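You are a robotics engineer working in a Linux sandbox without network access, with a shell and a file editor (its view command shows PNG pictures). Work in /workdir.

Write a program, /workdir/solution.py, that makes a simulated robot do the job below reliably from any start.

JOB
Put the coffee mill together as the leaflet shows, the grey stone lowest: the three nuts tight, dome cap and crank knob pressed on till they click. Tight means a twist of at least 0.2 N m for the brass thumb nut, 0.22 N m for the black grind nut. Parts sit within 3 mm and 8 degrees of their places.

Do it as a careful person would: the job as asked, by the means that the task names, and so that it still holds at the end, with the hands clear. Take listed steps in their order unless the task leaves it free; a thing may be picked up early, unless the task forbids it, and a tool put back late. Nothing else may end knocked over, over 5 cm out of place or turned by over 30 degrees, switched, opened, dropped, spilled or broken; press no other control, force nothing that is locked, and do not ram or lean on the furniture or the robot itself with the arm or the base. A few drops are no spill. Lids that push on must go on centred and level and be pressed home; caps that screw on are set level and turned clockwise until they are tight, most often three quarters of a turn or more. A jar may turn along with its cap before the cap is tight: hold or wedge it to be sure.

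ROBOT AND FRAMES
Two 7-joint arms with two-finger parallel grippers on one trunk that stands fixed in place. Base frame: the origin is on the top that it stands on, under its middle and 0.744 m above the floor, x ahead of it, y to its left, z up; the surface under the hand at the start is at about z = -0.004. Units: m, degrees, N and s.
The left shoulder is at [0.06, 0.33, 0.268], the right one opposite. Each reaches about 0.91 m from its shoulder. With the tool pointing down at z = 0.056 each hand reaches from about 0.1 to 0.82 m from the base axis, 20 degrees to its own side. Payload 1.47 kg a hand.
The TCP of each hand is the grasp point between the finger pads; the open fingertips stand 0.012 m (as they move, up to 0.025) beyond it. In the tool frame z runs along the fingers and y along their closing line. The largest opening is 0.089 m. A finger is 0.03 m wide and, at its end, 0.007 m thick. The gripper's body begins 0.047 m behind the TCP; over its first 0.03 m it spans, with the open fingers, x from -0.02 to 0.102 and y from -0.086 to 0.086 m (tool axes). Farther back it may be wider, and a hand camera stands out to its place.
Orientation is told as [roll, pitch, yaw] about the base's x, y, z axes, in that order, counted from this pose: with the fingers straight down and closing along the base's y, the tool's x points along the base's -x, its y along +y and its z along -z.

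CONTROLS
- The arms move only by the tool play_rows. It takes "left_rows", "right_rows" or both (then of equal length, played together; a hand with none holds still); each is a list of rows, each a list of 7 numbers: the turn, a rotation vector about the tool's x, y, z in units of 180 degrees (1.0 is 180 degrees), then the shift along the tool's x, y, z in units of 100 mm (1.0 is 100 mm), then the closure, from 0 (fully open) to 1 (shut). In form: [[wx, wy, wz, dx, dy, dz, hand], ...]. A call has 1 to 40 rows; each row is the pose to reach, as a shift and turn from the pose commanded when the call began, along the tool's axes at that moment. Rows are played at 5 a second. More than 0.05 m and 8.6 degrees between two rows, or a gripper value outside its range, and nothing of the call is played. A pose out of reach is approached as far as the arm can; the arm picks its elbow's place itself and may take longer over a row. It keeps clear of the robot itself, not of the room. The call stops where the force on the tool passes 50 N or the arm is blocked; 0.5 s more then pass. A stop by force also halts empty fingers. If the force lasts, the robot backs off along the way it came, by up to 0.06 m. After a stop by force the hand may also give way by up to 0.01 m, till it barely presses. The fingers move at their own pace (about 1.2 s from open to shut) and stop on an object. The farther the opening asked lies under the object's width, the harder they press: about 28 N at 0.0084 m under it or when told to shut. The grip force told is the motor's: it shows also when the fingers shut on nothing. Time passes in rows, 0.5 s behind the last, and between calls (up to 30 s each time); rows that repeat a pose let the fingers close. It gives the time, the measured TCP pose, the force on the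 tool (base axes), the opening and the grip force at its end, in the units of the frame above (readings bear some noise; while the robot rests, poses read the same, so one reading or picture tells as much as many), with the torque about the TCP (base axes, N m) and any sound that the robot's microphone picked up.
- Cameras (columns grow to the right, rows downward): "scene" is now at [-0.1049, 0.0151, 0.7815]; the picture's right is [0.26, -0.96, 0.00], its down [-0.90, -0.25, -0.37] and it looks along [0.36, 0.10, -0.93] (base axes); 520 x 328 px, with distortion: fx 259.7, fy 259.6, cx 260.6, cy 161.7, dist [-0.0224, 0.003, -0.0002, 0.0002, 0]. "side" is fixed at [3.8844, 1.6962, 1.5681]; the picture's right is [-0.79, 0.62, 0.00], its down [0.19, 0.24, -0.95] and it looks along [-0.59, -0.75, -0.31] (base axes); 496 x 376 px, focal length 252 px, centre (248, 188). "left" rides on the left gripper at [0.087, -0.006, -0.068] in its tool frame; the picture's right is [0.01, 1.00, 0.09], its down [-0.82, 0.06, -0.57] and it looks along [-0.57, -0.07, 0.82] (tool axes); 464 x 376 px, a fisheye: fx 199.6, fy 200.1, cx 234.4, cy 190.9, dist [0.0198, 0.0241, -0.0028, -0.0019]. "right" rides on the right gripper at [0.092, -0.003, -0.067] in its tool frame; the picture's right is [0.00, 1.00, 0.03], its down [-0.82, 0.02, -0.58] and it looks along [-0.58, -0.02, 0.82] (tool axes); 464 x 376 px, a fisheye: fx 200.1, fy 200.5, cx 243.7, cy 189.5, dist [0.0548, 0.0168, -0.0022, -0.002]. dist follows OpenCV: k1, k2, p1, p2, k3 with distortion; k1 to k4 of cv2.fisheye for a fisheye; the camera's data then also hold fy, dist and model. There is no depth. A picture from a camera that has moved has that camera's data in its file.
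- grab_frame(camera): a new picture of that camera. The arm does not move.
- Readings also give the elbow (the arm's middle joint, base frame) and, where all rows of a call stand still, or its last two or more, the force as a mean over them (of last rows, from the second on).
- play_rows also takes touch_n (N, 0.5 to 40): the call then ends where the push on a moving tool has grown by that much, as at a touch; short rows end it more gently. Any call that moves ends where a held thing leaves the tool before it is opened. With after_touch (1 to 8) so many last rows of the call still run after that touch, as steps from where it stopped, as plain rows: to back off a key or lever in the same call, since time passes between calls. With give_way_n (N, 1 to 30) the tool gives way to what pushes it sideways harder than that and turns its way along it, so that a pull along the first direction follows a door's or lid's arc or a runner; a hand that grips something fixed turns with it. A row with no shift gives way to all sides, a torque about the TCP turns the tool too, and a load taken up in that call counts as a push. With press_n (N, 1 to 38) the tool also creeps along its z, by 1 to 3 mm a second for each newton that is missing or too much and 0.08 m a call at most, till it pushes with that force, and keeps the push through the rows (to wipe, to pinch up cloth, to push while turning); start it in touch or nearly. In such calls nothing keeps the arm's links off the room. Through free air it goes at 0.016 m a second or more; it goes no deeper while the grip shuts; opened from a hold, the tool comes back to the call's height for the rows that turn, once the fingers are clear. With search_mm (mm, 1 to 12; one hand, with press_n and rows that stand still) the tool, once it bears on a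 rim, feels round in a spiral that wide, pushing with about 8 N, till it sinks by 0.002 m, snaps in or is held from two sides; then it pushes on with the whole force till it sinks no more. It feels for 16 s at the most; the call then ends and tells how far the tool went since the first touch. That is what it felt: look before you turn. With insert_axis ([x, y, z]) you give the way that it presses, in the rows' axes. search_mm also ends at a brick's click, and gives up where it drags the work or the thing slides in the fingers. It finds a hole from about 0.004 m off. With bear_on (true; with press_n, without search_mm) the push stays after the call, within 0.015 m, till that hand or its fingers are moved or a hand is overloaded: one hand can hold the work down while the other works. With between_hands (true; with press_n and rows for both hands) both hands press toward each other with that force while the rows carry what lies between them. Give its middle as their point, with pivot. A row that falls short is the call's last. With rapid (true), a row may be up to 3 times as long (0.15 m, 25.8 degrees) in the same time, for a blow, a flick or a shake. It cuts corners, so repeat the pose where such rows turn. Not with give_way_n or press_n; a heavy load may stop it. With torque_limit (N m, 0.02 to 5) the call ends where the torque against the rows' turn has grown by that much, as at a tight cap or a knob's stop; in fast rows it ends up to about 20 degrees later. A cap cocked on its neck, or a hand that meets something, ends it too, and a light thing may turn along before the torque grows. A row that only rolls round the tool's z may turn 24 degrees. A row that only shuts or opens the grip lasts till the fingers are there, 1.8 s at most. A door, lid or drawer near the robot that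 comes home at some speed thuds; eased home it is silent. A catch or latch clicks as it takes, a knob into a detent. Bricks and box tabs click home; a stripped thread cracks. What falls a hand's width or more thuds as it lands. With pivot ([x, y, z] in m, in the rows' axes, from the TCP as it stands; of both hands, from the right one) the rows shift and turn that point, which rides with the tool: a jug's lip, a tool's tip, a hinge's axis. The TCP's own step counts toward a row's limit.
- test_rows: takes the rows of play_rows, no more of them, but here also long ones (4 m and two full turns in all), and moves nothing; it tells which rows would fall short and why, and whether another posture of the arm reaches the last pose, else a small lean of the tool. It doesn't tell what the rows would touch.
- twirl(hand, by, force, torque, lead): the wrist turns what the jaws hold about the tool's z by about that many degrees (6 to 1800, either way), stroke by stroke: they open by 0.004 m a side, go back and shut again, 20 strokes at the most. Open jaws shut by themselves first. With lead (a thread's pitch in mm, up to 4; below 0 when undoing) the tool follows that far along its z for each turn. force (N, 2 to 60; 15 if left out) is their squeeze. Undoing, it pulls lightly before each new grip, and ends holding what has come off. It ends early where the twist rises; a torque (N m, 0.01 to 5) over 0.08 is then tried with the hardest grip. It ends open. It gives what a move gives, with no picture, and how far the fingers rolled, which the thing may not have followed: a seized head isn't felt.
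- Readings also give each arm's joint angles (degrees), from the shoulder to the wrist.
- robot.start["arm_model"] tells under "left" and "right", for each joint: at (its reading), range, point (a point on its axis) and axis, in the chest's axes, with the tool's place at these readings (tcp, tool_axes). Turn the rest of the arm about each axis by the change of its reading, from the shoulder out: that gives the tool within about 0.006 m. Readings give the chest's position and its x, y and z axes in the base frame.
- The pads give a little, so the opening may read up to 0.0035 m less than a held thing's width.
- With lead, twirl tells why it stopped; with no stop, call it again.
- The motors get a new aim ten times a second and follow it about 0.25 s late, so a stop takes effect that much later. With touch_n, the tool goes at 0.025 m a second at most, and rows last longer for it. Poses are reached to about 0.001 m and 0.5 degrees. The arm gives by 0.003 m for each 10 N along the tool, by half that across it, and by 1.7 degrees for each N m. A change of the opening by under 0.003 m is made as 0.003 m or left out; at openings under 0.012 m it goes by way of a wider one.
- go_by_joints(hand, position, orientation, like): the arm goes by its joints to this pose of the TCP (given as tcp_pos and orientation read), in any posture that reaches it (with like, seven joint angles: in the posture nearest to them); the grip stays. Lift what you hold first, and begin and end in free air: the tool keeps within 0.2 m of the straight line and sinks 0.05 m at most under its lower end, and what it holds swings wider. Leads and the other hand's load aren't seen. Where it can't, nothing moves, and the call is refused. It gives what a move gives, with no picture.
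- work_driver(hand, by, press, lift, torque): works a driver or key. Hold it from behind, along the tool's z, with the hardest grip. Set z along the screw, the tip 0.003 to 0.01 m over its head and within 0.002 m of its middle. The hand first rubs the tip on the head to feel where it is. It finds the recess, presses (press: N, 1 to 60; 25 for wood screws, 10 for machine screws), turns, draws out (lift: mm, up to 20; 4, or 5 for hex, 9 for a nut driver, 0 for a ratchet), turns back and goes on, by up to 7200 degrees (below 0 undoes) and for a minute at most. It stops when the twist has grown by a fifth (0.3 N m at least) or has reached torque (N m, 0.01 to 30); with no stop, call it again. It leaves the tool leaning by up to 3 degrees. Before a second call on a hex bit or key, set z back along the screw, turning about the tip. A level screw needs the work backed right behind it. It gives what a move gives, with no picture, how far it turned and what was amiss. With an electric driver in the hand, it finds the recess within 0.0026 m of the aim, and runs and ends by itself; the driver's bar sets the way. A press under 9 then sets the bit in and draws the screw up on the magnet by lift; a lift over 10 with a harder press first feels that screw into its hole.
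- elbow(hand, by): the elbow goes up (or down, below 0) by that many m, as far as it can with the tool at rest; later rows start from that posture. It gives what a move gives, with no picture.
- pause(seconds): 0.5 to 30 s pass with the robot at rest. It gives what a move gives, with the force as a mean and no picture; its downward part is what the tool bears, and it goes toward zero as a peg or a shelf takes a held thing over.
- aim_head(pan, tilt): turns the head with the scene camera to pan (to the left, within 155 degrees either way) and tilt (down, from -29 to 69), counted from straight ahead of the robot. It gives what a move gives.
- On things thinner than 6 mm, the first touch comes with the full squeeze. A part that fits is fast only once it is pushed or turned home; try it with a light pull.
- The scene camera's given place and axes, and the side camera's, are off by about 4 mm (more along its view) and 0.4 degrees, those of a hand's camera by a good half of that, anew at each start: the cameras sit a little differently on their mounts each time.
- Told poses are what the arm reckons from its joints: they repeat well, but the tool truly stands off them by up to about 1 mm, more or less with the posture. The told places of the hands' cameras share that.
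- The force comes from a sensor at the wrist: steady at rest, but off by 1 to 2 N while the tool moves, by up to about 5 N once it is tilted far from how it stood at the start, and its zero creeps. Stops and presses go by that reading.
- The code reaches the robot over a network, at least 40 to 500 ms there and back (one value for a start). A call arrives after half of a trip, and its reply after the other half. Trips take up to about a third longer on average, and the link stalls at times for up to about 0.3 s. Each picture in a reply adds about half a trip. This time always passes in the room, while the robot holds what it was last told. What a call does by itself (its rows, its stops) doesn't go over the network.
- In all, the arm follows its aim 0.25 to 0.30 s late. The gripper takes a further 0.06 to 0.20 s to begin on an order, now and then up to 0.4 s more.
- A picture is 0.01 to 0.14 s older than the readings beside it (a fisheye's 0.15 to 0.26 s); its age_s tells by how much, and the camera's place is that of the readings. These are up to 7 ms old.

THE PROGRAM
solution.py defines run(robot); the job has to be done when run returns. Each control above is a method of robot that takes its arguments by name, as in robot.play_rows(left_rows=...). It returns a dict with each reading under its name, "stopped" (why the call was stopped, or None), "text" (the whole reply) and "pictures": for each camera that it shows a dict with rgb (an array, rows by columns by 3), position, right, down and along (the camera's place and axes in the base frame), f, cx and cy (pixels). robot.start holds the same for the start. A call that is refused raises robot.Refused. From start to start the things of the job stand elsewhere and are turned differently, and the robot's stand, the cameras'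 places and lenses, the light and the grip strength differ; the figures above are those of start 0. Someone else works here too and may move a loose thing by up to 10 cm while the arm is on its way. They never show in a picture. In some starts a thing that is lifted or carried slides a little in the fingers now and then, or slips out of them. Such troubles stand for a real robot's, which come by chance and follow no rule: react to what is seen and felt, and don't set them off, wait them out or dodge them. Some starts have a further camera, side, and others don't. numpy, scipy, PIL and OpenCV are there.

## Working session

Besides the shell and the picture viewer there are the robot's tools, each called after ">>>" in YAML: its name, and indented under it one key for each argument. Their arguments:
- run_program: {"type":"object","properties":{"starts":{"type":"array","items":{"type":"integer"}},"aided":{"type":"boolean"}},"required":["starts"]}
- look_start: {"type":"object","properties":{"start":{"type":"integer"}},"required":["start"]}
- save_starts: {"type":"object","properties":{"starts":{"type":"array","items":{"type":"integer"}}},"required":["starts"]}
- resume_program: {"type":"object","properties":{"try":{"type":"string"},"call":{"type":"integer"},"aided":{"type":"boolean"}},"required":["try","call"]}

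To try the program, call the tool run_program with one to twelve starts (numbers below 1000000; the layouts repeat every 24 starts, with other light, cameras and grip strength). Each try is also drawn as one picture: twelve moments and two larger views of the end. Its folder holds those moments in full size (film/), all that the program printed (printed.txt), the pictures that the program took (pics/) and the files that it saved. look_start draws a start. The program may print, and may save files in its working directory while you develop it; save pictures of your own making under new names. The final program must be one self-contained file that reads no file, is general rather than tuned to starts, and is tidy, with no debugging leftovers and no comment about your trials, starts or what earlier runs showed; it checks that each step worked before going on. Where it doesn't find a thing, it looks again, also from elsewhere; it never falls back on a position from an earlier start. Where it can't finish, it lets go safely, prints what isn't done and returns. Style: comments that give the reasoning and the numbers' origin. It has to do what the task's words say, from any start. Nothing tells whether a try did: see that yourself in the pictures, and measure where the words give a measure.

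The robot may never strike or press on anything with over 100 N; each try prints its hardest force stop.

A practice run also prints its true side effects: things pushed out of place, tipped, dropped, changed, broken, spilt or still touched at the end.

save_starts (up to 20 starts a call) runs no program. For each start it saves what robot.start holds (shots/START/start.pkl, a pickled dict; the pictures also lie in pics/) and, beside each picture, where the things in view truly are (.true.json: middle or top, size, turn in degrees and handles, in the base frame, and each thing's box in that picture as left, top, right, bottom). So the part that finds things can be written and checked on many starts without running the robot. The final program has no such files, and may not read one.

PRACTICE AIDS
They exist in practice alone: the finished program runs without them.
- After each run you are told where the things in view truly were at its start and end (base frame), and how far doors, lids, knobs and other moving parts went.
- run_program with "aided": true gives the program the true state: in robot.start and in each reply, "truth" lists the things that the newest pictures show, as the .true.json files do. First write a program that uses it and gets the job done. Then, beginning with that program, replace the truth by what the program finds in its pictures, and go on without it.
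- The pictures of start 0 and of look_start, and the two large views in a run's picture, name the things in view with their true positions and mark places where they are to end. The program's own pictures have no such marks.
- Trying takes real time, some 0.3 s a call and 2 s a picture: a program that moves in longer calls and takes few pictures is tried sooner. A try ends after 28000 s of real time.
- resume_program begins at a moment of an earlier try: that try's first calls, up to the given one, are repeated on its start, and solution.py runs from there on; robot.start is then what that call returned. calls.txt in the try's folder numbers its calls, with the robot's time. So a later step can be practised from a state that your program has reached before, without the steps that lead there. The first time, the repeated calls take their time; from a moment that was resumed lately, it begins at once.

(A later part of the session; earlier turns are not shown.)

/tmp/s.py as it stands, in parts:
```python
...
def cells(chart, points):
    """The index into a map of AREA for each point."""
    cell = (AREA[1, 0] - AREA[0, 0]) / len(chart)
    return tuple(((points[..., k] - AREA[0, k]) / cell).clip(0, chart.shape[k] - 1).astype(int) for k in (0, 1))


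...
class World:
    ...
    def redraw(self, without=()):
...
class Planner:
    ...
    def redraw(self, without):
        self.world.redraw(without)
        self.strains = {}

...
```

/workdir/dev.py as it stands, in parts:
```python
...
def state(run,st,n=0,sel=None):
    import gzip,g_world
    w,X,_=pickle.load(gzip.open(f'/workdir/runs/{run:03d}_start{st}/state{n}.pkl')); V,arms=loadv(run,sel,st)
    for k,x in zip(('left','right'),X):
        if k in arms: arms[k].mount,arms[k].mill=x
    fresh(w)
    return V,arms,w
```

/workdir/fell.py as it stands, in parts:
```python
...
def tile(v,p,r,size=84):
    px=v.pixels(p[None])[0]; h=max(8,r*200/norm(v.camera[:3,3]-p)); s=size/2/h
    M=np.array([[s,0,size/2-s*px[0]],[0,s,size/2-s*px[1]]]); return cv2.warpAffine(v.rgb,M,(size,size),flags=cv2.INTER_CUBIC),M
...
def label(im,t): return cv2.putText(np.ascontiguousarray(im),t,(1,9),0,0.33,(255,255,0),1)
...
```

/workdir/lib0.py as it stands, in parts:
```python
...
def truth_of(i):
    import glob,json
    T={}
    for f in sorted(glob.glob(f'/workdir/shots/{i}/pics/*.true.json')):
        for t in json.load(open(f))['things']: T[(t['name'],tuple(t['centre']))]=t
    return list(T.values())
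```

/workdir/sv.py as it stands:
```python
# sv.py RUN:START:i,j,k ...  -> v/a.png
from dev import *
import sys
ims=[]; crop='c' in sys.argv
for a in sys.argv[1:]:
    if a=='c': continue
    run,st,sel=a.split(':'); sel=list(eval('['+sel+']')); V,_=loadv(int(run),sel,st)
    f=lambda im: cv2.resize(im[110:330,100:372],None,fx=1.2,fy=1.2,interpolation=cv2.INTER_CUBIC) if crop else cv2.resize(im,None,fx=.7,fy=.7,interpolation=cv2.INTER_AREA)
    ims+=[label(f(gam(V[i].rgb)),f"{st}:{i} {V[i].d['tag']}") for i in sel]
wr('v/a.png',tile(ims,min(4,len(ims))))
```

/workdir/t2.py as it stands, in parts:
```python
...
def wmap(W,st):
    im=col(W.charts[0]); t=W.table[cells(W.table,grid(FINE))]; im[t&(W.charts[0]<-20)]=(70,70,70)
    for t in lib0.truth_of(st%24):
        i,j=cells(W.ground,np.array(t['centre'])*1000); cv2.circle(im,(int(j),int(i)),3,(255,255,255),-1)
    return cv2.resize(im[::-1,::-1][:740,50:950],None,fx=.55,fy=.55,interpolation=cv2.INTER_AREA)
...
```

```bash
cd /workdir && sed -n 240,262p runs/037_start240/log.txt | cut -c1-260; cat src/g_world.py
```

```text
   #322 t508.9 r525 go_by_joints {'position': [0.46, -0.51, 0.24], 'orientation': [0.0, 12.5, 157.5]} p[ 460.  -510.1  241.9] o[  0.1  12.8 157.6] w88.3 g0.0 F[-0.1  0.2  0. ] T[-0.02 -0.02 -0.01] j[-25, -15, 1, 134, 1, 48, -2] 
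   #323 t511.9 r527 go_by_joints {'position': [0.45, -0.09, 0.24], 'orientation': [0.0, 18.75, -146.25]} p[452.9 -93.5 242.4] o[   0.1   18.7 -146.2] w88.3 g0.0 F[0.3 0.1 0.9] T[-0.04  0.08  0.  ] j[30, -15, 1, 136, 2, 40, -4] 
   #324 t514.3 r528 go_by_joints {'position': [0.09, 0.15, 0.24], 'orientation': [0.0, 25.0, -90.0]} p[ 88.5 147.3 241.7] o[  0.3  25.  -89.7] w88.3 g0.0 F[0.  0.2 0.9] T[-0.08  0.    0.  ] j[86, -14, 0, 139, 3, 30, -6] 
   #325 t516.9 r530 play_rows {'right_rows': 4} p[ 89.1 147.8 158.9] o[  0.3  25.1 -89.8] w88.3 g0.0 F[-0.3  0.5  0.8] T[-0.11 -0.05 -0.04] j[86, -5, 0, 145, 5, 15, -8] 
   #327 view 57 right confirm cap
close cap 0.50 [ 90. 219.   5.] err[-0.25  0.04  0.02] yaw -165 lean 0/0
   tries [(29, 0), (10, 90), (9, 180)]
guess sleeve 0.00 None 
guess sleeve 0.31 [-167.  350.    2.] err[-402.14   46.46  -43.52] yaw 35 lean 90/0
   #329 t525.9 r541 play_rows {'right_rows': 4} p[ 88.3 147.9 242.7] o[  0.3  25.1 -89.8] w88.3 g0.0 F[-0.3  0.2 -0.1] T[-0.01 -0.05 -0.03] j[85, -14, 2, 139, 4, 30, -6] 
   #330 t528.9 r543 go_by_joints {'position': [0.45, -0.09, 0.24], 'orientation': [0.0, 18.75, -146.25]} p[451.4 -91.4 242.1] o[   0.    18.7 -146. ] w88.3 g0.1 F[-0.4 -0.1  0.6] T[ 0.   -0.03 -0.02] j[30, -15, 1, 136, 2, 40, -4] 
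   #331 t531.3 r545 go_by_joints {'position': [0.46, -0.51, 0.24], 'orientation': [0.0, 12.5, 157.5]} p[ 460.1 -510.1  242.1] o[ -0.2  12.4 157.4] w88.3 g0.0 F[-0.1  0.1  0.1] T[-0.02  0.   -0.02] j[-24, -15, 0, 134, 1, 49, -2] 
   #332 t534.3 r547 go_by_joints {'position': [0.14, -0.74, 0.28], 'orientation': [0.0, 6.25, 101.25]} p[ 136.5 -742.1  277.6] o[  0.    6.3 101.2] w88.3 g0.2 F[-0.3  0.6 -0.1] T[-0.08 -0.04 -0.01] j[-78, -16, -1, 127, 0, 63, 0] 
   #333 t537.3 r549 go_by_joints {'position': [-0.22, -0.61, 0.42], 'orientation': [0.0, 0.0, 45.0]} p[-222.  -613.6  419.7] o[ 0.2  0.1 45. ] w88.3 g0.1 F[-0.1 -0.1  0. ] T[ 0.02 -0.02  0.  ] j[-130, -13, -4, 99, -1, 94, 1] 
   #336 t539.7 r551 go_by_joints {'position': [-0.23, 0.48, 0.33], 'orientation': [0.0, -12.5, -52.5]} p[-224.9  480.5  327.8] o[ -0.2 -12.6 -52.3] w88.8 g0.1 F[-0.4 -0.4  0. ] T[ 0.06 -0.06  0.02] j[-144, -20, -4, 119, -6, 93, -19] 
   #337 t541.2 r552 go_by_joints {'position': [-0.18, 0.38, 0.29], 'orientation': [0.0, -25.0, -60.0]} p[-181.5  375.4  290.4] o[ -0.1 -24.7 -60.1] w88.8 g0.1 F[-0.1 -0.8  0.5] T[ 0.13 -0.01  0.03] j[-150, -30, -4, 134, -15, 97, -32] 
   #338 t543.2 r553 play_rows {'left_rows': 9} p[-184.5  379.3  204.2] o[  1.7 -23.3 -61.5] w88.8 g0.3 F[ 1.2 -2.2  4.3] T[ 0.35 -0.13  0.  ] j[-149, -27, -7, 145, -15, 82, -31] stops so far: 1, the hardest at 85 N | stopped in row 6 (left hand): the force on 
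TROUBLE confirm sleeve Trouble('stopped in row 6 (left hand): the force on the tool passed its limit at 85 N (the readings are from after the stop); the commanded pose is now the measured one')
   #339 t545.8 r555 play_rows {'left_rows': 4} p[-185.2  379.6  258.2] o[  0.8 -23.8 -61. ] w88.8 g0.0 F[-0.2 -0.5 -0.1] T[ 0.06 -0.02  0.02] j[-149, -29, -5, 138, -15, 91, -32] stops so far: 1, the hardest at 85 N
   #340 t548.0 r557 play_rows {'left_rows': 6} p[-183.7  382.4  399.9] o[  0.8 -23.7 -61. ] w88.8 g0.1 F[-0.4 -0.5  0.2] T[ 0.08 -0.04  0.04] j[-147, -27, -4, 113, -15, 114, -36] stops so far: 1, the hardest at 85 N
   #341 t549.9 r558 play_rows {'right_rows': 1} p[-222.7 -612.5  420. ] o[ 0.2  0.2 45. ] w88.3 g0.1 F[-0.5  0.2  0.1] T[-0.02 -0.09 -0.01] j[-130, -13, -4, 99, -1, 94, 1] stops so far: 1, the hardest at 85 N
   #342 t551.1 r559 go_by_joints {'position': [-0.22, -0.61, 0.42], 'orientation': [0.0, 0.0, 45.0]} p[-222.6 -612.6  420. ] o[ 0.2  0.2 45. ] w88.3 g0.0 F[-0.6  0.3 -0.1] T[-0.04 -0.09  0.  ] j[-130, -13, -4, 99, -1, 94, 1] stops so far: 1, the hardest at 85 
   #343 t552.2 r559 go_by_joints {'position': [-0.22, -0.61, 0.42], 'orientation': [0.0, 0.0, 45.0]} p[-222.6 -612.6  420. ] o[ 0.2  0.2 45. ] w88.3 g0.1 F[-0.6  0.2 -0.1] T[-0.03 -0.09 -0.01] j[-130, -13, -4, 99, -1, 94, 1] stops so far: 1, the hardest at 85 
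from f_scene import *  # DEV

# ----------------------------------------------------------------------------
# What stands where, as maps of height, and ways through it
# ----------------------------------------------------------------------------

FINE = 2.0  # the cell of the height maps
MARGINS = (0, 2, 6, 10, 16, 24)  # there is a map with everything widened by each of these

# The robot's own post and the arms' feet, as its cameras show them.
ROBOT = ([rod(56, 0, 100), box(-130, 20, -42, 42, 0, 150), box(-90, -15, -32, 32, 0, 900)]
         + [solid + [60, y, 0] for y in (330, -330)
            for solid in (box(-90, 77, -62, 62, 0, 1), rod(64, 0, 40), rod(55, 0, 650))])


@lru_cache(maxsize=None)
def hand_points(opening):
    """Points all over the gripper, its camera and the wrist, in the tool frame."""
    # The outer knuckles swing with the fingers' 55 mm links.
    swing = np.degrees(np.arcsin((FULL_OPENING / 2 - 9) / 55) - np.arcsin((opening / 2 - 9) / 55))
    knuckle = apply(shift(0, 35, -91) @ turn(x=swing), np.r_[box(-6, 6, 0, 36, 0, 10), box(-6, 6, 30, 51, 18, 40)])
    solids = gripper_solids(opening) + [
        knuckle, knuckle * [1, -1, 1], box(-58, -35, -17, 17, -118, -83), box(76, 107, -22, 22, -100, -60),
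        np.r_[box(35, 40, -18, 18, -135, -120), box(78, 100, -18, 18, -110, -95)], rod(46, -230, -110)]
    shape = Shape([(solid, None) for solid in solids], spacing=7)
    return np.r_[shape.edge, shape.skin, shape.points]


def empty_hand(*openings):
    return np.vstack([hand_points(opening) for opening in {round(opening) for opening in openings}])


def draw(chart, solids, pose=np.eye(4)):
    """Raises a height map to the tops of convex solids."""
    for solid in solids:
        points = apply(pose, solid)
        corners = np.array(cells(chart, points)[::-1], np.int32).T.copy()
        inside = cv2.fillConvexPoly(np.zeros(chart.shape, np.uint8), cv2.convexHull(corners), 1) > 0
        chart[inside] = np.maximum(chart[inside], points[:, 2].max())
    return chart


class World:
    NOTHING = -50.0  # the height of empty cells; the table itself is checked apart
    TALLEST = 290.0  # the leaflet on its stand
    CARRY_HEIGHT = 45.0  # over the bare table
    LINK = rod(48, -48, -48)[::4]  # the underside of the arm's joints and tubes

    def __init__(self, views, mill, scale):
        """Starts from pairs of pictures of the whole table."""
        self.mill, self.scale, self.board = mill, scale, None
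        self.loose, self.mounted = [], []
        self.table = self._table_top(views[::2])
        self.others = self._other_things(views)
        self.redraw()
        self.others = np.maximum(self.others, np.where(self._unseen(views[::2]), self.TALLEST, self.NOTHING))
        self.redraw()

    @property
    def table_z(self):
        return self.mill[2, 3]

    def _table_top(self, views):
        blue = (mosaic(views, grid(z=self.table_z), 'table') > 0.6).astype(np.uint8)
        labels, _ = ndimage.label(cv2.erode(blue, disc(3)))
        sizes = np.bincount(labels[labels > 0])
        patches = np.argwhere(sizes[labels] > sizes.max() / 10)  # the things on it cut it up
        return cv2.fillConvexPoly(np.zeros_like(blue), cv2.convexHull(patches[:, ::-1].astype(np.int32)), 1) > 0

    def _other_things(self, views):
        """The leaflet, the pot and the like: all that is taller or bulkier than a part."""
        heights = stereo_heights(views)
        known = draw(draw(np.full_like(heights, self.NOTHING), ROBOT), BODY.scaled(self.scale).corners, self.mill)
        heights[cv2.dilate(known, disc(6)) > 30] = self.NOTHING
        x, y, _ = grid().T
        heights[(np.hypot(x - 60, np.abs(y) - 330).T < 155) & (heights > 130)] = self.NOTHING  # the shoulders' links
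        heights = cv2.morphologyEx(heights, cv2.MORPH_CLOSE, disc(2))

        # The leaflet is known by its slope of 60 degrees. Parts lie close by it, so its blurred
        # rim is trimmed where the table shows through; a green pot would vanish that way.
        slopes = np.stack(np.gradient(cv2.GaussianBlur(heights, (0, 0), 1.5), COARSE), axis=-1)
        leaflet = ndimage.binary_opening((heights > 50) & (np.abs(norm(slopes) - 1.8) < 0.8), disc(5))
        downhill, rim = -unit(slopes[leaflet].sum(0)), ndimage.binary_dilation(leaflet, disc(12))
        for _ in range(10):
            tops = [view.pixels(grid(z=heights)[rim]) for view in views[::2]]
            heights[rim] -= 10 * (sum(view.free(pixels) & (view.likeness(pixels, 'table') > 0.8)
                                      for view, pixels in zip(views[::2], tops)) > 1)

        labels, _ = ndimage.label(heights > self.table_z + 60)
        tall = (labels > 0) & ((np.bincount(labels.ravel())[labels] * COARSE ** 2 > 65 ** 2)
                               | np.isin(labels, labels[heights > self.table_z + 120]))
        # Plain faces leave gaps, which are closed; 10 mm are added for the map's error.
        heights = cv2.morphologyEx(np.where(tall, heights, self.NOTHING), cv2.MORPH_CLOSE, disc(8))
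        heights = cv2.dilate(heights, disc(1)) + 10
        # Below 60 mm the things are continued steeply, and the leaflet at its own slope.
        heights = np.maximum(heights, self.table_z + 60 - 4 * COARSE * ndimage.distance_transform_edt(~tall))
        for k in range(10):
            foot = ndimage.shift(tall & rim, k * downhill, order=0)
            heights[foot] = np.maximum(heights[foot], self.table_z + 65 - 1.7 * COARSE * k)
        return heights[cells(heights, grid(FINE))].astype(np.float32)

    def _unseen(self, views):
        """Where a thing might stand, or reach higher, without two pairs having shown it."""
        points = grid(2 * COARSE)
        points[..., 2] = np.maximum(cv2.dilate(self.fixed, disc(8))[cells(self.fixed, points)] + 10, self.table_z + 80)
        count = sum(self.shows(view, points) & in_stereo_range(points - view.camera[:3, 3]) for view in views)
        unseen = ndimage.binary_opening((count < 2) & (points[..., 2] < self.TALLEST), disc(4))
        return unseen[cells(unseen, grid(FINE))]

    def fixtures(self, without=()):
        """The shapes and poses of what a part may lie on."""
        return ([(BODY.scaled(self.scale), self.mill)]
                + ([(BOARD.scaled(self.scale), self.board)] if self.board is not None else [])
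                + [(part.kind.shape, part.pose) for part in self.mounted if part not in without])

    def redraw(self, without=()):
        self.ground = np.full_like(self.others, self.NOTHING)
        for shape, pose in self.fixtures(without):
            draw(self.ground, shape.corners, pose)
        self.fixed = draw(np.maximum(self.ground, self.others), ROBOT)
        chart = self.fixed.copy()
        for part in self.loose:
            if part.pose is not None and part not in without:
                draw(chart, part.kind.shape.corners, part.pose)
        self.charts = [chart]
        for step in np.diff(MARGINS):
            self.charts.append(cv2.dilate(self.charts[-1], disc(int(step / FINE))))

    def support(self, points):
        """The height of the surface under the points."""
        return np.maximum(self.ground[cells(self.ground, points)], self.table_z)

    def askew(self, part):
        """Whether the part leans on something, rather than resting on a level surface."""
        foot = apply(part.pose, part.kind.shape.points)[:, 2].min()
        return (part.pose[2, :3] @ turn(y=part.rest)[2, :3] < np.cos(np.radians(5))
                or np.abs(foot - self.support(part.middle + ring(2, 0))).min() > 3)

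    def has_already(self, shape, pose):
        """Whether a shape at that pose would merely repeat the surface of something that is known."""
        skin = apply(pose, shape.skin[shape.skin_normal @ pose[2, :3] > -0.5])
        known = self.fixtures() + [(part.kind.shape, part.pose) for part in self.loose
                                   if part.pose is not None and part.kind.shape is not shape]
        return any(np.mean(np.abs(other.distance(apply(inverse(where), skin))) < 1.5) > 0.55 for other, where in known)

    def blockers(self, spot):
        """The mill's body, where it is near enough to hide some of a part."""
        return self.fixtures()[:1] if norm(self.mill[:2, 3] - spot[:2]) < 200 else []

    def shows(self, view, points):
        """Which points are in the picture with nothing tall in front of them."""
        shown = view.free(view.pixels(points))
        for share in np.arange(0.06, 0.95, 0.06):
            ray = points + (view.camera[:3, 3] - points) * share
            shown &= self.fixed[cells(self.fixed, ray)] < ray[..., 2]
        return shown

    def arm_points(self, arm, tool, hand):
        """The hand's points and those of the arm beyond its own shoulder, in the base frame."""
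        posture = arm.posture(tool)
        if not posture:
            return apply(tool, hand)
        corner, elbow, wrist = posture[1]
        centres = np.r_[np.linspace(arm.shoulder, corner, 7), np.linspace(elbow, wrist, 8)]
        links = np.r_[(centres[:, None] + self.LINK).reshape(-1, 3), apply(tool, -UP * arm.HAND) + 1.35 * self.LINK]
        return np.r_[apply(tool, hand), links[norm((links - arm.shoulder)[:, :2]) > 90]]

    def depth(self, points, level):
        """How far the points reach down into the things, these widened by MARGINS[level]."""
        return (self.charts[level][cells(self.ground, points)] - points[:, 2]).max()

    def hits(self, points):
        """For each of MARGINS, how many of the points come closer than that to something."""
        index, heights = cells(self.ground, points), points[:, 2]
        return np.array([np.count_nonzero(np.maximum(chart[index], self.table_z) > heights) for chart in self.charts])

    def floor(self, arm, place, hand, level):
        """The least height at which the hand passes a place."""
        points = self.arm_points(arm, arm.from_polar(*place), hand)
        return place[2] + max(self.depth(points, level) + 25, self.table_z + self.CARRY_HEIGHT - points[:, 2].min())

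    def routes(self, arm, start, goal, hand):
        """Ways from above the start to above the goal, each over one hump and
        no higher than needed; those with the widest margin come first."""
        first, last = arm.polar(start), arm.polar(goal)
        for level, detour in itertools.product((5, 3, 1), (None, 430, 330, 530)):
            corners = [first, last]
            if detour:
                corners[1:1] = [np.r_[end[0], detour, end[2:4], max(end[4], -25)] for end in corners]
            way = np.vstack([first, *map(hops, corners, corners[1:])])
            way[:, 2] = min(first[2], last[2])
            legs = [polar_line(*ends, 25) for ends in zip(way, way[1:])]
            legs[0] = legs[0][level == 1:]  # a hand that is too near something has to get away all the same
            needed = [max(self.floor(arm, place, hand, level) for place in leg) for leg in legs]
            needed = np.maximum([first[2], *needed], [*needed, last[2]])
            way[:, 2] = np.minimum(np.maximum.accumulate(needed), np.maximum.accumulate(needed[::-1])[::-1])
            poses = [shift(z=way[0, 2] - first[2]) @ start] + [arm.from_polar(*place) for place in way[1:]]
            # Raising the hand does not raise the upper arm, so that is checked again.
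            if way[:, 2].max() < 520 and all(
                    arm.reaches(pose, 174) and self.depth(self.arm_points(arm, pose, hand[:1]), level) < 0
                    or np.allclose(pose, start) for pose in poses):
                yield poses
```

```bash
cd /workdir && python sv.py 37:256:52,53 && ls runs/037_start240/ | head -30; cat crop.py
```

```text
calls.txt
film
film.png
log.txt
pics
printed.txt
solution.py
state0.pkl
state1.pkl
state10.pkl
state11.pkl
state12.pkl
state13.pkl
state14.pkl
state15.pkl
state2.pkl
state3.pkl
state4.pkl
state5.pkl
state6.pkl
state7.pkl
state8.pkl
state9.pkl
views.pkl
# crop.py RUN:START NAME [views]: crops round the true part
from dev import *
from j_job import *
import sys
ims=[]
for a in sys.argv[1:]:
    run,st,name,*sel=a.split(':'); sel=list(eval('['+sel[0]+']')) if sel else None
    V,arms,w=state(int(run),st,0,sel or range(0,32,2)); w.redraw(); kind=next(k for k in KINDS if k.name==name).scaled(w.scale)
    t=[t for t in lib0.truth_of(int(st)%24) if NAMES.get(t['name'])==name][0]; pose=true_pose(t,kind); c=Part(kind,pose).middle
    for v in [V[i] for i in sel] if sel else nearest_views([v for v in V[:32:2] if w.shows(v,c[None])[0]],c,3):
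        if sel: t=min([t for t in v.d['truth'] if NAMES.get(t['name'])==name] or [t],key=lambda t:norm(np.array(t['centre'])*1000-v.tool[:3,3])); pose=true_pose(t,kind); c=Part(kind,pose).middle
        h=int(max(14,np.ptp(kind.shape.points,axis=0).max()*200/norm(v.camera[:3,3]-c))); p=v.pixels(c).astype(int); q=refine([v],kind,pose,1.0)
        ims.append(label(cv2.resize(np.pad(gam(v.rgb),((h,h),(h,h),(0,0)))[p[1]:p[1]+2*h,p[0]:p[0]+2*h],(190,190),interpolation=cv2.INTER_CUBIC),f'{outline_support([v],kind.shape,q):.2f} {colour_support([v],kind.shape,q,np.zeros(3),()):.2f}'))
wr('v/a.png',tile(ims,min(6,len(ims))))
```

```bash
cd /workdir && python sv.py 37:256:52,53 && cp v/a.png v/b.png; python - <<'E'
import sys; sys.path.insert(0,'src')
from dev import *
for t in lib0.truth_of(0): print(t['name'], np.round(np.array(t.get('centre',t.get('top',[0,0,0])))*1000), np.round(np.array(t.get('size',[0]))*1000))
E
grep -n "sleeve" runs/037_start240/log.txt | head -30 | cut -c1-160
```

```text
grounds drawer [ 30. 137.  14.] [ 59. 102.  35.]
grey bed stone [-15. -97.   5.] [51. 51. 17.]
white runner stone [150. 463.   5.] [51. 51. 17.]
square drive sleeve [235. 304.  46.] [13. 13. 82.]
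stone casing [107. -10.  15.] [60. 60. 38.]
copper hopper [268. -67.  15.] [169.  60.  38.]
feed worm [ 376. -140.   22.] [22. 22. 51.]
mill crank [ 123. -184.    7.] [126.  32.  22.]
thrust washer [256. 373.  15.] [25. 25.  3.]
red spacer [410. 212.   3.] [17. 17. 13.]
brass thumb nut [485. 557.   4.] [26. 26. 16.]
brass thumb nut [335. 452.   4.] [26. 26. 16.]
black grind nut [ 220. -278.    3.] [38. 38. 14.]
dome cap [ 90. 219.   5.] [17. 17. 17.]
crank knob [323. 198.  10.] [30. 30. 40.]
parts board [255. 423.  10.] [265.  85.  28.]
171:seen sleeve 0.31 [-167.  350.    2.] err[-402.14   46.46  -43.52] yaw 35 lean 90/0
247:guess sleeve 0.00 None 
248:guess sleeve 0.31 [-167.  350.    2.] err[-402.14   46.46  -43.52] yaw 35 lean 90/0
257:TROUBLE confirm sleeve Trouble('stopped in row 6 (left hand): the force on the tool passed its limit at 85 N (the readings are from after the stop); the com
426:seen sleeve 0.33 [235. 305.  45.] err[-0.47  0.94 -0.66] yaw -4 lean 0/0
491:guess sleeve 0.33 [235. 305.  45.] err[-0.47  0.94 -0.66] yaw -4 lean 0/0
499:   #656 view 114 right confirm sleeve
507:   #668 view 115 left confirm sleeve
508:close sleeve 0.22 [236. 305.  45.] err[ 0.71  0.67 -0.66] yaw 2 lean 0/0
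670:PLAN sleeve right mount 3.2 [ 74.53 658.55  89.93 -86.83  -0.  ] [ 75.2  497.32 161.85  12.57  -0.  ]
676:   #846 view 131 right pick sleeve
677:close sleeve 0.17 [234. 305.  45.] err[-0.96  0.67 -0.66] yaw 3 lean 0/0
678:TROUBLE pick sleeve Moved('it is no longer there')
685:   #856 view 132 right find sleeve
701:   #876 view 133 left find sleeve
703:   #881 view 134 left find sleeve
704:guess sleeve 0.46 [235. 305.  45.] err[ 0.1   0.8  -0.66] yaw 2 lean 0/0
708:   #888 view 135 left confirm sleeve
711:   #894 view 136 left confirm sleeve
722:   #909 view 137 right confirm sleeve
723:close sleeve 0.36 [235. 304.  45.] err[ 0.22  0.34 -0.66] yaw 2 lean 0/0
742:PLAN sleeve left [ -33.43 -209.99] 2.9 [ -8.46 183.56  89.08  -3.66  15.  ] [-34.25 410.86  80.61   4.25  15.  ]
748:   #944 view 138 left pick sleeve
751:   #948 view 139 left pick sleeve
752:final sleeve 0.62 [235. 304.  45.] err[ 0.22  0.34 -0.66] yaw 2 lean 0/0
754:gripped sleeve w0.5
760:   #957 view 140 left set sleeve
761:inhand sleeve 0.75 [ 0.04 -0.44  0.88  0.04] 0.73 [ 3.14 -2.87 -1.25  0.93] 0.73
762:arrived sleeve w0.5 err[ 0.8   0.38 -0.12] yaw -1 lean 1/0 | was err[0.39 0.38 0.41] yaw -1 lean 0/0
767:PLAN sleeve left mount 0.1 [-34.32 404.4   81.46   4.32  -0.  ] [-54.66 219.65 161.85 -37.57  -0.  ]
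```

View /workdir/runs/037_start240/film.png

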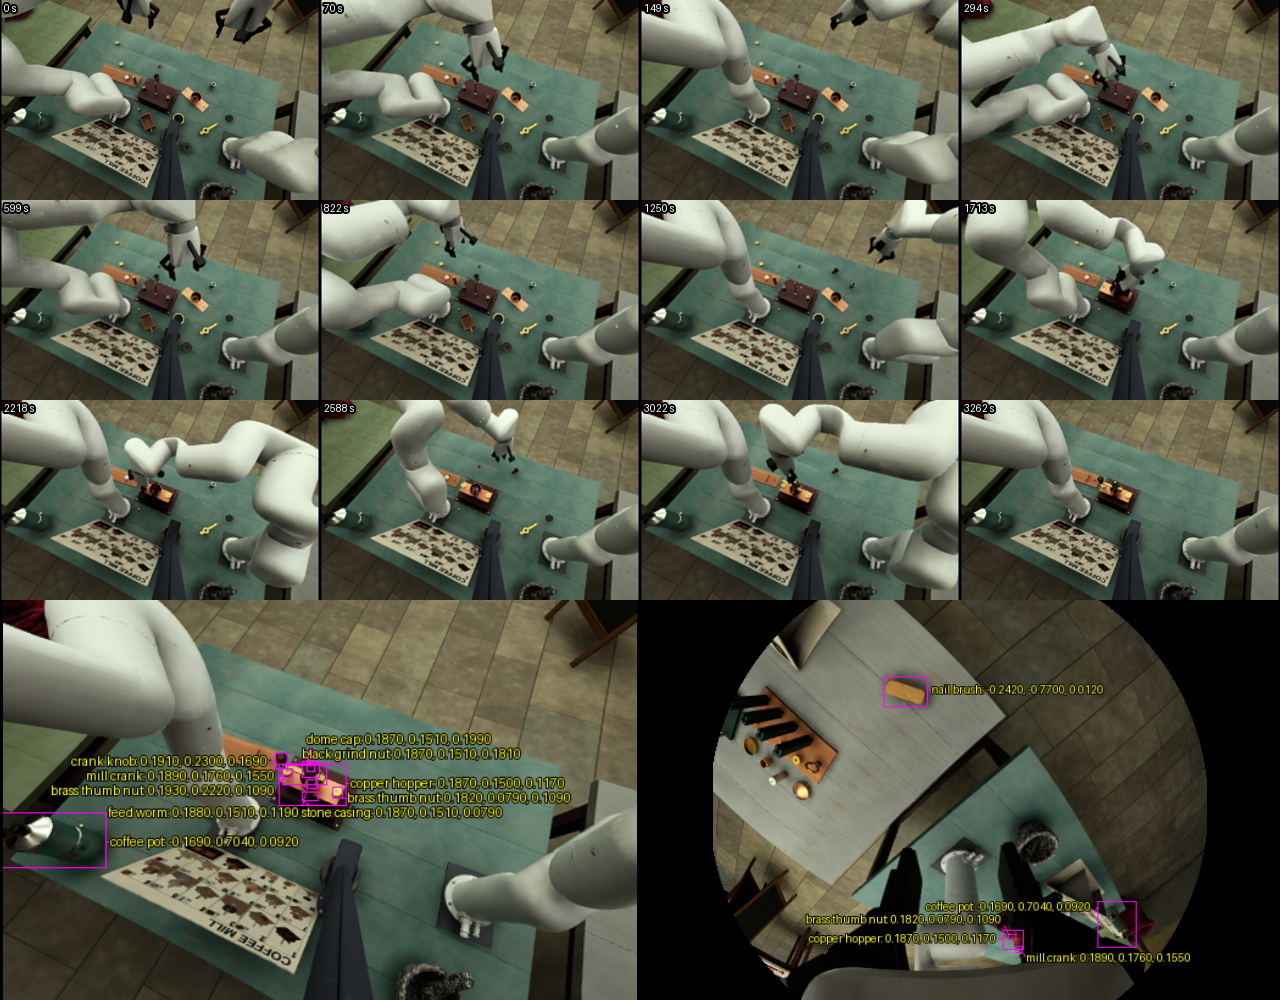

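```bash
cd /workdir && cat wm.py; cat dev.py; cat src/f_scene.py | sed -n 1,140p
```

```text
from t2 import *
import sys
ims=[]
for a in sys.argv[1:]:
    run,st,n=map(int,a.split(':')); V,arms,w=state(run,st,n,[]); w.redraw(); ims.append(label(wmap(w,st),a))
wr('v/a.png',tile(ims,min(3,len(ims))))
import sys; sys.path.insert(0,'/workdir/src'); sys.path.insert(0,'/workdir')
from c_view import *
import pickle, lib0, time
from lib0 import wr,tile
np.set_printoptions(suppress=True,linewidth=170,precision=2)
class FakeArm:
    def __init__(s,p):
        T=np.eye(4); T[:3,:3]=p['R']; T[:3,3]=p['tcp']*1000
        s.told_mount=inverse(T)@View(p).told; s.mount=s.told_mount.copy(); s.opening=88.8
def load(f):
    S=pickle.load(open(f,'rb')); arms={}; V=[]
    for p in S:
        if p['cam'] in('left','right'):
            a=arms.setdefault(p['cam'],FakeArm(p)); a.opening=p['opening']*1000
        else: a=None
        v=View(p,a); v.p=p; V.append(v)
    return V,arms
def gam(im,g=.65): return ((im/255)**g*255).astype(np.uint8)
def overlay(view,items,n=390,pad=1.25,full=False):
    """items: (shape,to_camera,blockers)"""
    tr=[trace(view,*it) for it in items]; px=np.vstack([t.pixels for t in tr]+[np.zeros((0,2))])
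    if full or len(px)<2: c=np.array(view.rgb.shape[1::-1])/2; h=c[0]
    else: c=(px.min(0)+px.max(0))/2; h=max((px.max(0)-px.min(0)).max()/2*pad,14)
    k=n/2/h; M=np.array([[k,0,n/2-k*c[0]],[0,k,n/2-k*c[1]]])
    im=gam(cv2.warpAffine(view.rgb,M,(n,n),flags=cv2.INTER_CUBIC))
    m=cv2.warpAffine(view.valid,M,(n,n),flags=0); im[(m>0)&(cv2.erode(m,np.ones((3,3)))==0)]=(0,0,255)
    for q in px: cv2.circle(im,tuple(((q*k+M[:,2])*16).round().astype(int)),16,(0,255,0),-1,cv2.LINE_AA,4)
    return im
def label(im,t):
    im=np.ascontiguousarray(im)
    for i,l in enumerate(t.split('\n')):
        cv2.putText(im,l,(2,12+13*i),0,0.42,(0,0,0),3); cv2.putText(im,l,(2,12+13*i),0,0.42,(255,255,0),1)
    return im
def fitdims(make,sights,d0,spread,reaches=(4,3,3,2,2,1.5,1.5,1.5)):
    """make(d)->Shape; sights(values,shape); fits dims + pose. dims by edge-normal displacement."""
    names=list(d0); d=np.array([d0[k] for k in names],float); dd0=d.copy(); spread=np.array(spread,float); values=np.zeros(len(spread))
    from scipy.spatial import cKDTree
    for reach in reaches:
        shape=make(**dict(zip(names,d))); D=[]
        for i in range(len(d)):
            e=d.copy(); e[i]+=0.02; s2=make(**dict(zip(names,e)))
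            f=lambda s:np.c_[s.edge,np.abs(s.tangent)*30,(s.face_a+s.face_b)*30]
            j=cKDTree(f(s2)).query(f(shape))[1]; m=s2.edge[j]-shape.edge; m-=shape.tangent*(m*shape.tangent).sum(1)[:,None]; m[norm(m)>0.06]=0; D.append(m)
        normal=np.diag(np.r_[spread**-2,np.ones(len(d))/9]); gradient=-np.r_[values/spread**2,(d-dd0)/9]; res=[]
        nudged=[sights(values+s,shape) for s in np.diag(spread*.01)]
        for k,(view,sh,tc,bl) in enumerate(sights(values,shape)):
            found=trace(view,sh,tc,bl)
            if len(found.index)<4: continue
            offset,strength=nearest_edges(view,found,reach); E=sh.edge[found.index]
            moved=np.array([apply(o[k][2],E) for o in nudged]+[apply(tc,E+m[found.index]) for m in D])
            rates=((view.project(moved)-found.pixels)*found.normals).sum(2).T/np.r_[spread*.01,np.full(len(d),.02)]
            w=found.weights*strength/(1+(offset/(.35*reach))**2)/.16
            normal=normal+rates.T@(rates*w[:,None]); gradient=gradient+rates.T@(w*offset); res.append(np.median(abs(offset[strength>.5])))
        st=np.linalg.solve(normal,gradient); values+=st[:len(values)]; d+=st[len(values):]
    se=np.sqrt(np.diag(np.linalg.inv(normal)))
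    print(' pose',values,'res',np.array(res)); print('  ',', '.join(f'{k}={v:.2f}({e:.2f})' for k,v,e in zip(names,d,se[len(values):])))
    return values,dict(zip(names,d))
class A: pass
def loadv(run,sel=None,start="*"):
    import glob
    f=open(glob.glob(f'/workdir/runs/{run:03d}_start{start}/views.pkl')[0],'rb'); V=[]; arms={}; i=-1
    while True:
        try: d=pickle.load(f); i+=1
        except EOFError: break
        if sel is not None and i not in sel: V.append(None); continue
        a=arms.setdefault(d['arm'],A()); a.name=d['arm']; a.told_mount=d['told_mount']; a.mount=d['mount']; a.opening=d['opening']; T=d['told']
        a.outward=1 if a.name=='left' else -1; a.shoulder=np.array([60,330.*a.outward,268])
        v=View(dict(rgb=d['rgb'],right=T[:3,0],down=T[:3,1],along=T[:3,2],position=T[:3,3]/1000,f=d['focal'][0],fy=d['focal'][1],cx=d['centre'][0],cy=d['centre'][1],dist=d['dist'][:4],model='fisheye'),a); v.d=d; v.number=i; V.append(v)
    return V,arms
def plane(v,P,w,h,res,grid=10):
    a=np.arange(-w/2,w/2-1e-6,res); b=np.arange(-h/2,h/2-1e-6,res); X=np.stack(np.broadcast_arrays(a[None],-b[:,None],0),-1)
    im=gam(sample(v.rgb,v.pixels(apply(P,X)),cv2.INTER_CUBIC)).copy()
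    if grid:
      for x in range(-400,401,grid):
        for y in range(-400,401,grid): cv2.circle(im,(int((x+w/2)/res),int((y+h/2)/res)),1 if x*y else 2,(0,255,0),-1)
    return im
NAMES={'grounds drawer':'drawer','grey bed stone':'grey stone','white runner stone':'white stone','square drive sleeve':'sleeve','stone casing':'casing','copper hopper':'hopper','feed worm':'worm','mill crank':'crank','thrust washer':'washer','red spacer':'spacer','brass thumb nut':'thumb nut','black grind nut':'grind nut','dome cap':'cap','crank knob':'knob'}
def true_pose(t,kind):
    p=kind.shape.points; mid=(p.min(0)+p.max(0))/2
    return shift(*np.array(t['centre'])*1000)@turn(z=t['yaw']+(180 if t['tilt']>20 else 0))@turn(y=t['tilt'])@shift(*-mid)
def state(run,st,n=0,sel=None):
    import gzip,g_world
    w,X,_=pickle.load(gzip.open(f'/workdir/runs/{run:03d}_start{st}/state{n}.pkl')); V,arms=loadv(run,sel,st)
    for k,x in zip(('left','right'),X):
        if k in arms: arms[k].mount,arms[k].mill=x
    fresh(w)
    return V,arms,w
from e_parts import *  # DEV

# ----------------------------------------------------------------------------
# Finding the mill, the parts board and whatever else stands on the table
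# ----------------------------------------------------------------------------

AREA = np.array([[-400.0, -1000.0], [1100.0, 1000.0]])  # all that the arms can come near
COARSE = 4.0  # the cell of maps that are made from pictures: about two pixels


def grid(cell=COARSE, z=0.0):
    x, y = np.meshgrid(*(np.arange(low + cell / 2, high, cell) for low, high in AREA.T), indexing='ij')
    return np.stack([x, y, np.zeros_like(x) + z], axis=-1).astype(np.float32)


def cells(chart, points):
    """The index into a map of AREA for each point."""
    cell = (AREA[1, 0] - AREA[0, 0]) / len(chart)
    return tuple(((points[..., k] - AREA[0, k]) / cell).clip(0, chart.shape[k] - 1).astype(int) for k in (0, 1))


def disc(radius):
    return (norm(np.stack(np.mgrid[-radius:radius + 1, -radius:radius + 1], -1)) < radius + 0.4).astype(np.uint8)


def mosaic(views, points, material, shown=None):
    """How much each point looks like the material (with None: its colour), over the views
    that show it. Near ones count most, and what is only seen from over a metre away fades."""
    total, weights = 0.0, 1.0
    for k, view in enumerate(views):
        pixels = view.pixels(points)
        weight = (view.free(pixels) if shown is None else shown[k]) * (1000 / norm(points - view.camera[:3, 3])) ** 4
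        value = view.likeness(pixels, material) if material else sample(view.colour, pixels).T
        total, weights = total + weight * value, weights + weight
    return total / weights


def nearest_views(views, point, count):
    showing = [view for view in views if view.free(view.pixels(point[None]))[0]]
    return sorted(showing, key=lambda view: norm(view.camera[:3, 3] - point))[:count]


def in_stereo_range(offsets):
    """Pairs of pictures are matched up to 700 mm from the eyes, and 65 degrees from straight down."""
    return (norm(offsets) < 700) & (offsets[..., 2] < -0.42 * norm(offsets))


def stereo_points(first, second):
    """Points on the patterned surfaces and edges that two pictures from nearby places show."""
    def blur(image, radius=3):
        return cv2.GaussianBlur(image, (0, 0), radius)

    # Both are redrawn with their rows in planes through the two eyes, at their own
    # 200 pixels to the radian. 64 shifts then reach to 130 mm from the eyes.
    eye = first.camera[:3, 3]
    base = second.camera[:3, 3] - eye
    aside = unit(np.cross(UP, base))
    roll, along = np.mgrid[-230:230, -240:240][..., None] / 200
    rays = np.sin(along) * unit(base) + np.cos(along) * (np.sin(roll) * aside
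                                                         + np.cos(roll) * np.cross(aside, unit(base)))
    layers = []
    for view in (first, second):
        pixels = view.project(rays @ view.camera[:3, :3])
        grey = np.log(sample(view.rgb @ np.float32([0.6, 0.3, 0.1]), pixels) + 20)
        detail = blur(grey, 0.8) - blur(grey, 4)
        layers.append(np.array([detail, blur(detail ** 2) + 0.02 ** 2, view.free(pixels)]))
    detail, power, free = layers[0]
    scores = np.empty((64,) + detail.shape, np.int8)  # correlation in percent
    for k in range(len(scores)):
        other = np.roll(layers[1], k, axis=2)
        scores[k] = 200 * blur(detail * other[0]) / (power + other[1]) * free * other[2]
    best = scores[1:-1].argmax(0) + 1
    before, peak, after = (np.take_along_axis(scores, best[None] + k, 0)[0] / 100 for k in (-1, 0, 1))
    rival = np.max([score * (np.abs(best - k) > 3) for k, score in enumerate(scores)], axis=0) / 100
    parallax = best + 0.5 * (after - before) / (2 * peak - before - after + 0.001)
    sure = (16 * parallax * (peak > np.maximum(0.7, rival + 0.12))).astype(np.int16)
    sure = cv2.filterSpeckles(sure, 0, 60, 12)[0] > 16
    angle = along[sure, 0]
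    depth = norm(base) / (np.tan(angle) - np.tan(angle - parallax[sure] / 200)) / np.cos(angle)
    return (eye + rays[sure] * depth[:, None])[depth < 700]


def stereo_heights(views):
    """A map of the points that a second pair of pictures confirms, by five of its own close by."""
    clouds = []
    for first, second in zip(views[::2], views[1::2]):
        points = stereo_points(first, second)
        points = points[(points[:, 2] > 30) & (points[:, 2] < first.tool[2, 3] - 25)]  # higher up is only the robot
        # A third of a pixel makes 8 mm at 450 mm, and more with the square of the distance.
        clouds.append((KDTree(points), 8 * np.maximum(norm(points - first.camera[:3, 3]) / 450, 1) ** 2))
    heights = np.full(grid().shape[:2], -50, np.float32)
    for (cloud, error), (other, _) in itertools.permutations(clouds, 2):
        points = cloud.data[other.query(cloud.data, [5], distance_upper_bound=20)[0][:, 0] < error]
        np.maximum.at(heights, cells(heights, points), points[:, 2])
    return heights


def find_slab(views, shape, material, table_z, spread):
    """Finds a shape whose first solid is a big flat slab: first as a rectangle of the right
    colour in a rim of table, then by its edges. Returns (support, pose, scale)."""
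    points = grid(z=table_z + PLATE)
    inside, around = mosaic(views, points, material), mosaic(views, points, 'table')
    low, high = shape.corners[0].min(0), shape.corners[0].max(0)
    offsets = np.stack(np.mgrid[-40:41, -40:41, :1], axis=-1)[:, :, 0] * COARSE
    best, yaws, results = np.full(inside.shape, -9.0), np.zeros(inside.shape), []
    for yaw in range(0, 180, 4):
        outside = (np.abs(apply(turn(z=-yaw), offsets)) - (high - low) / 2)[..., :2].max(-1)
        core, rim = outside < 0, (outside > 3) & (outside < 22)
        core, rim = core / core.sum(), rim / rim.sum()
        score = cv2.filter2D(inside, -1, core) + cv2.filter2D(around, -1, rim / 2 - core)
        best, yaws = np.maximum(best, score), np.where(score > best, yaw, yaws)
    for _ in range(3):
        peak = np.unravel_index(best.argmax(), best.shape)
        best[norm(points - points[peak]) < 80] = -9
        near = nearest_views(views, points[peak], 5)
        for flip in (0, 180):
            guess = shift(*points[peak][:2], table_z) @ turn(z=yaws[peak] + flip)

            def posed(q):
                return shift(*q[:3]) @ guess @ turn(z=q[3]) @ zoom(1 + q[4]) @ shift(*-(low + high)[:2] / 2)

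            q = fit(lambda q: [(view, shape, inverse(view.camera) @ posed(q), ()) for view in near],
                    spread, (9, 7, 6, 5, 4, 3, 2, 2))
            results.append((outline_support(near, shape, posed(q)), posed(q) @ zoom(1 / (1 + q[4])), 1 + q[4]))
    log('slab', np.array([r[0] for r in results]))  # DEV
    return max(results, key=first_item)


def find_board(views, shape, table_z):
    """The board's rib and peg are faint and may carry parts, so the end
    that they are at is taken to be the one with more edges of any kind."""
    def clutter(pose):
        points = apply(pose, shape.edge[shape.edge[:, 2] > 10])
        return sum(norm(sample(slope, view.pixels(points))) @ view.free(view.pixels(points))
                   for view in nearest_views(views, pose[:3, 3], 4) for slope in view.slopes)

    support, pose, _ = find_slab(views, shape, 'copper', table_z, (15, 15, 0.01, 5, 0.0001))
    log('board', support, [clutter(p) for p in (pose, pose @ turn(z=180))])  # DEV
    return max(pose, pose @ turn(z=180), key=clutter) if support > 0.45 else None
```

```bash
cd /workdir && cat t2.py | head -30; cat > t30.py <<'E'
from t2 import *
from j_job import *
V,arms,w=state(37,240,0,range(0,36))
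w1=World(V[:36],w.mill,w.scale)
w.redraw()
a=label(wmap(w1,240),'first'); b=label(wmap(w,240),'second')
wr('v/a.png',tile([a,b],2))
np.set_printoptions(linewidth=250,precision=0)
for ww in (w1,w):
    xs=np.arange(-300,-60,20); print('   x',xs)
    for y in range(280,540,20):
        p=np.c_[xs,np.full(len(xs),y),np.zeros(len(xs))]; print(y,ww.fixed[cells(ww.fixed,p)])
E
python t30.py
```

```text
from t1 import *
col=lambda H: cv2.applyColorMap(np.clip((H+30)*.75,0,255).astype(np.uint8),cv2.COLORMAP_TURBO)[...,::-1].copy()
def wmap(W,st):
    im=col(W.charts[0]); t=W.table[cells(W.table,grid(FINE))]; im[t&(W.charts[0]<-20)]=(70,70,70)
    for t in lib0.truth_of(st%24):
        i,j=cells(W.ground,np.array(t['centre'])*1000); cv2.circle(im,(int(j),int(i)),3,(255,255,255),-1)
    return cv2.resize(im[::-1,::-1][:740,50:950],None,fx=.55,fy=.55,interpolation=cv2.INTER_AREA)
if __name__=='__main__':
  ims=[]
  for st in (100,104,113):
    V,arms=loadv(23,start=st); A_=list(arms.values())
    q,M,s=find_slab(V[::2],BODY,'dark',-4,(15,15,4,5,.04))
    s=calibrate(nearest_views(V[::2],M[:3,3],8),A_,M,s,{a:{100:-8,104:-6,113:-7.5}[st]+192*s for a in A_})
    W=World(V,A_[0].mill,s); W.board=find_board(V[::2],BOARD.scaled(s),W.table_z); W.redraw(); ims.append(wmap(W,st)); print(W.table_z,s)
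  wr('v/a.png',tile(ims,3))
   x [-300 -280 -260 -240 -220 -200 -180 -160 -140 -120 -100  -80]
280 [-40. -40. -40. -40. -40. -40.  20. 106. 112. 128. 123.  98.]
300 [-40. -40. -40. -40. -40. -40.  20. 144. 156. 153. 137. 102.]
320 [-40. -40. -40. -40. -40. -40. -37. -10. 158. 152. 136. 107.]
340 [-40. -40. -40. -40. -40. -40. -40. -40. 148. 152. 131. 107.]
360 [-40. -40. -40. -40. -40. -40. -40. -40.  20. 145. 100. 100.]
380 [-40. -40. -40. -40. -40. -40. -40. -40. -34.  -8. -12.  83.]
400 [-40. -40. -40. -40. -40. -40. -40. -40. -40. -40. -40.  11.]
420 [-40. -40. -40. -40. -40. -40. -40. -40. -40. -40. -40. -40.]
440 [-40. -40. -40. -40. -40. -40. -40. -40. -40. -40. -40. -40.]
460 [-40. -40. -40. -40. -40. -40. -40. -40. -40. -40. -40. -40.]
480 [-40. -40. -40. -40. -40. -40. -40. -40. -40. -40. -40. -40.]
500 [-40. -40. -40. -40. -40. -40. -40. -40. -40. -40. -40. -40.]
520 [-40. -40. -40. -40. -40. -40. -40. -40. -40. -40. -40. -40.]
   x [-300 -280 -260 -240 -220 -200 -180 -160 -140 -120 -100  -80]
280 [290. 290. 290. -40. -40. -40. -40. -40.   5. 122. 114.  96.]
300 [290. 290. -40. -40. -40. -40. -40. -40.  10. 129. 119.  88.]
320 [290. 290. -40. -40. -40. -40. -40. -40. 113. 130. 126. 101.]
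340 [290. -40. -40. -40. -40. -40. -40. -40. -16. 120. 119. 103.]
360 [290. -40. -40. -40. -40. -40. -40. -40. -11. 117. 131. 101.]
380 [-40. -40. -40. -40. -40. -40. -40. -40. -11. 111. 117. 102.]
400 [-40. -40. -40. -40. -40. -40. -40. -40. -40. -11. 109. 113.]
420 [-40. -40. -40. -40. -40. -40. -40. -40. -40. -40.  10.  23.]
440 [-40. -40. -40. -40. -40. -40. -40. -40. -40. -40. -40. -40.]
460 [-40. -40. -40. -40. -40. -40. -40. -40. -40. -40. -40. -40.]
480 [-40. -40. -40. -40. -40. -40. -40. -40. -40. -40. -40. -40.]
500 [-40. -40. -40. -40. -40. -40. -40. -40. -40. -40. -40. -40.]
520 [-40. -40. -40. -40. -40. -40. -40. -40. -40. -40. -40. -40.]
```

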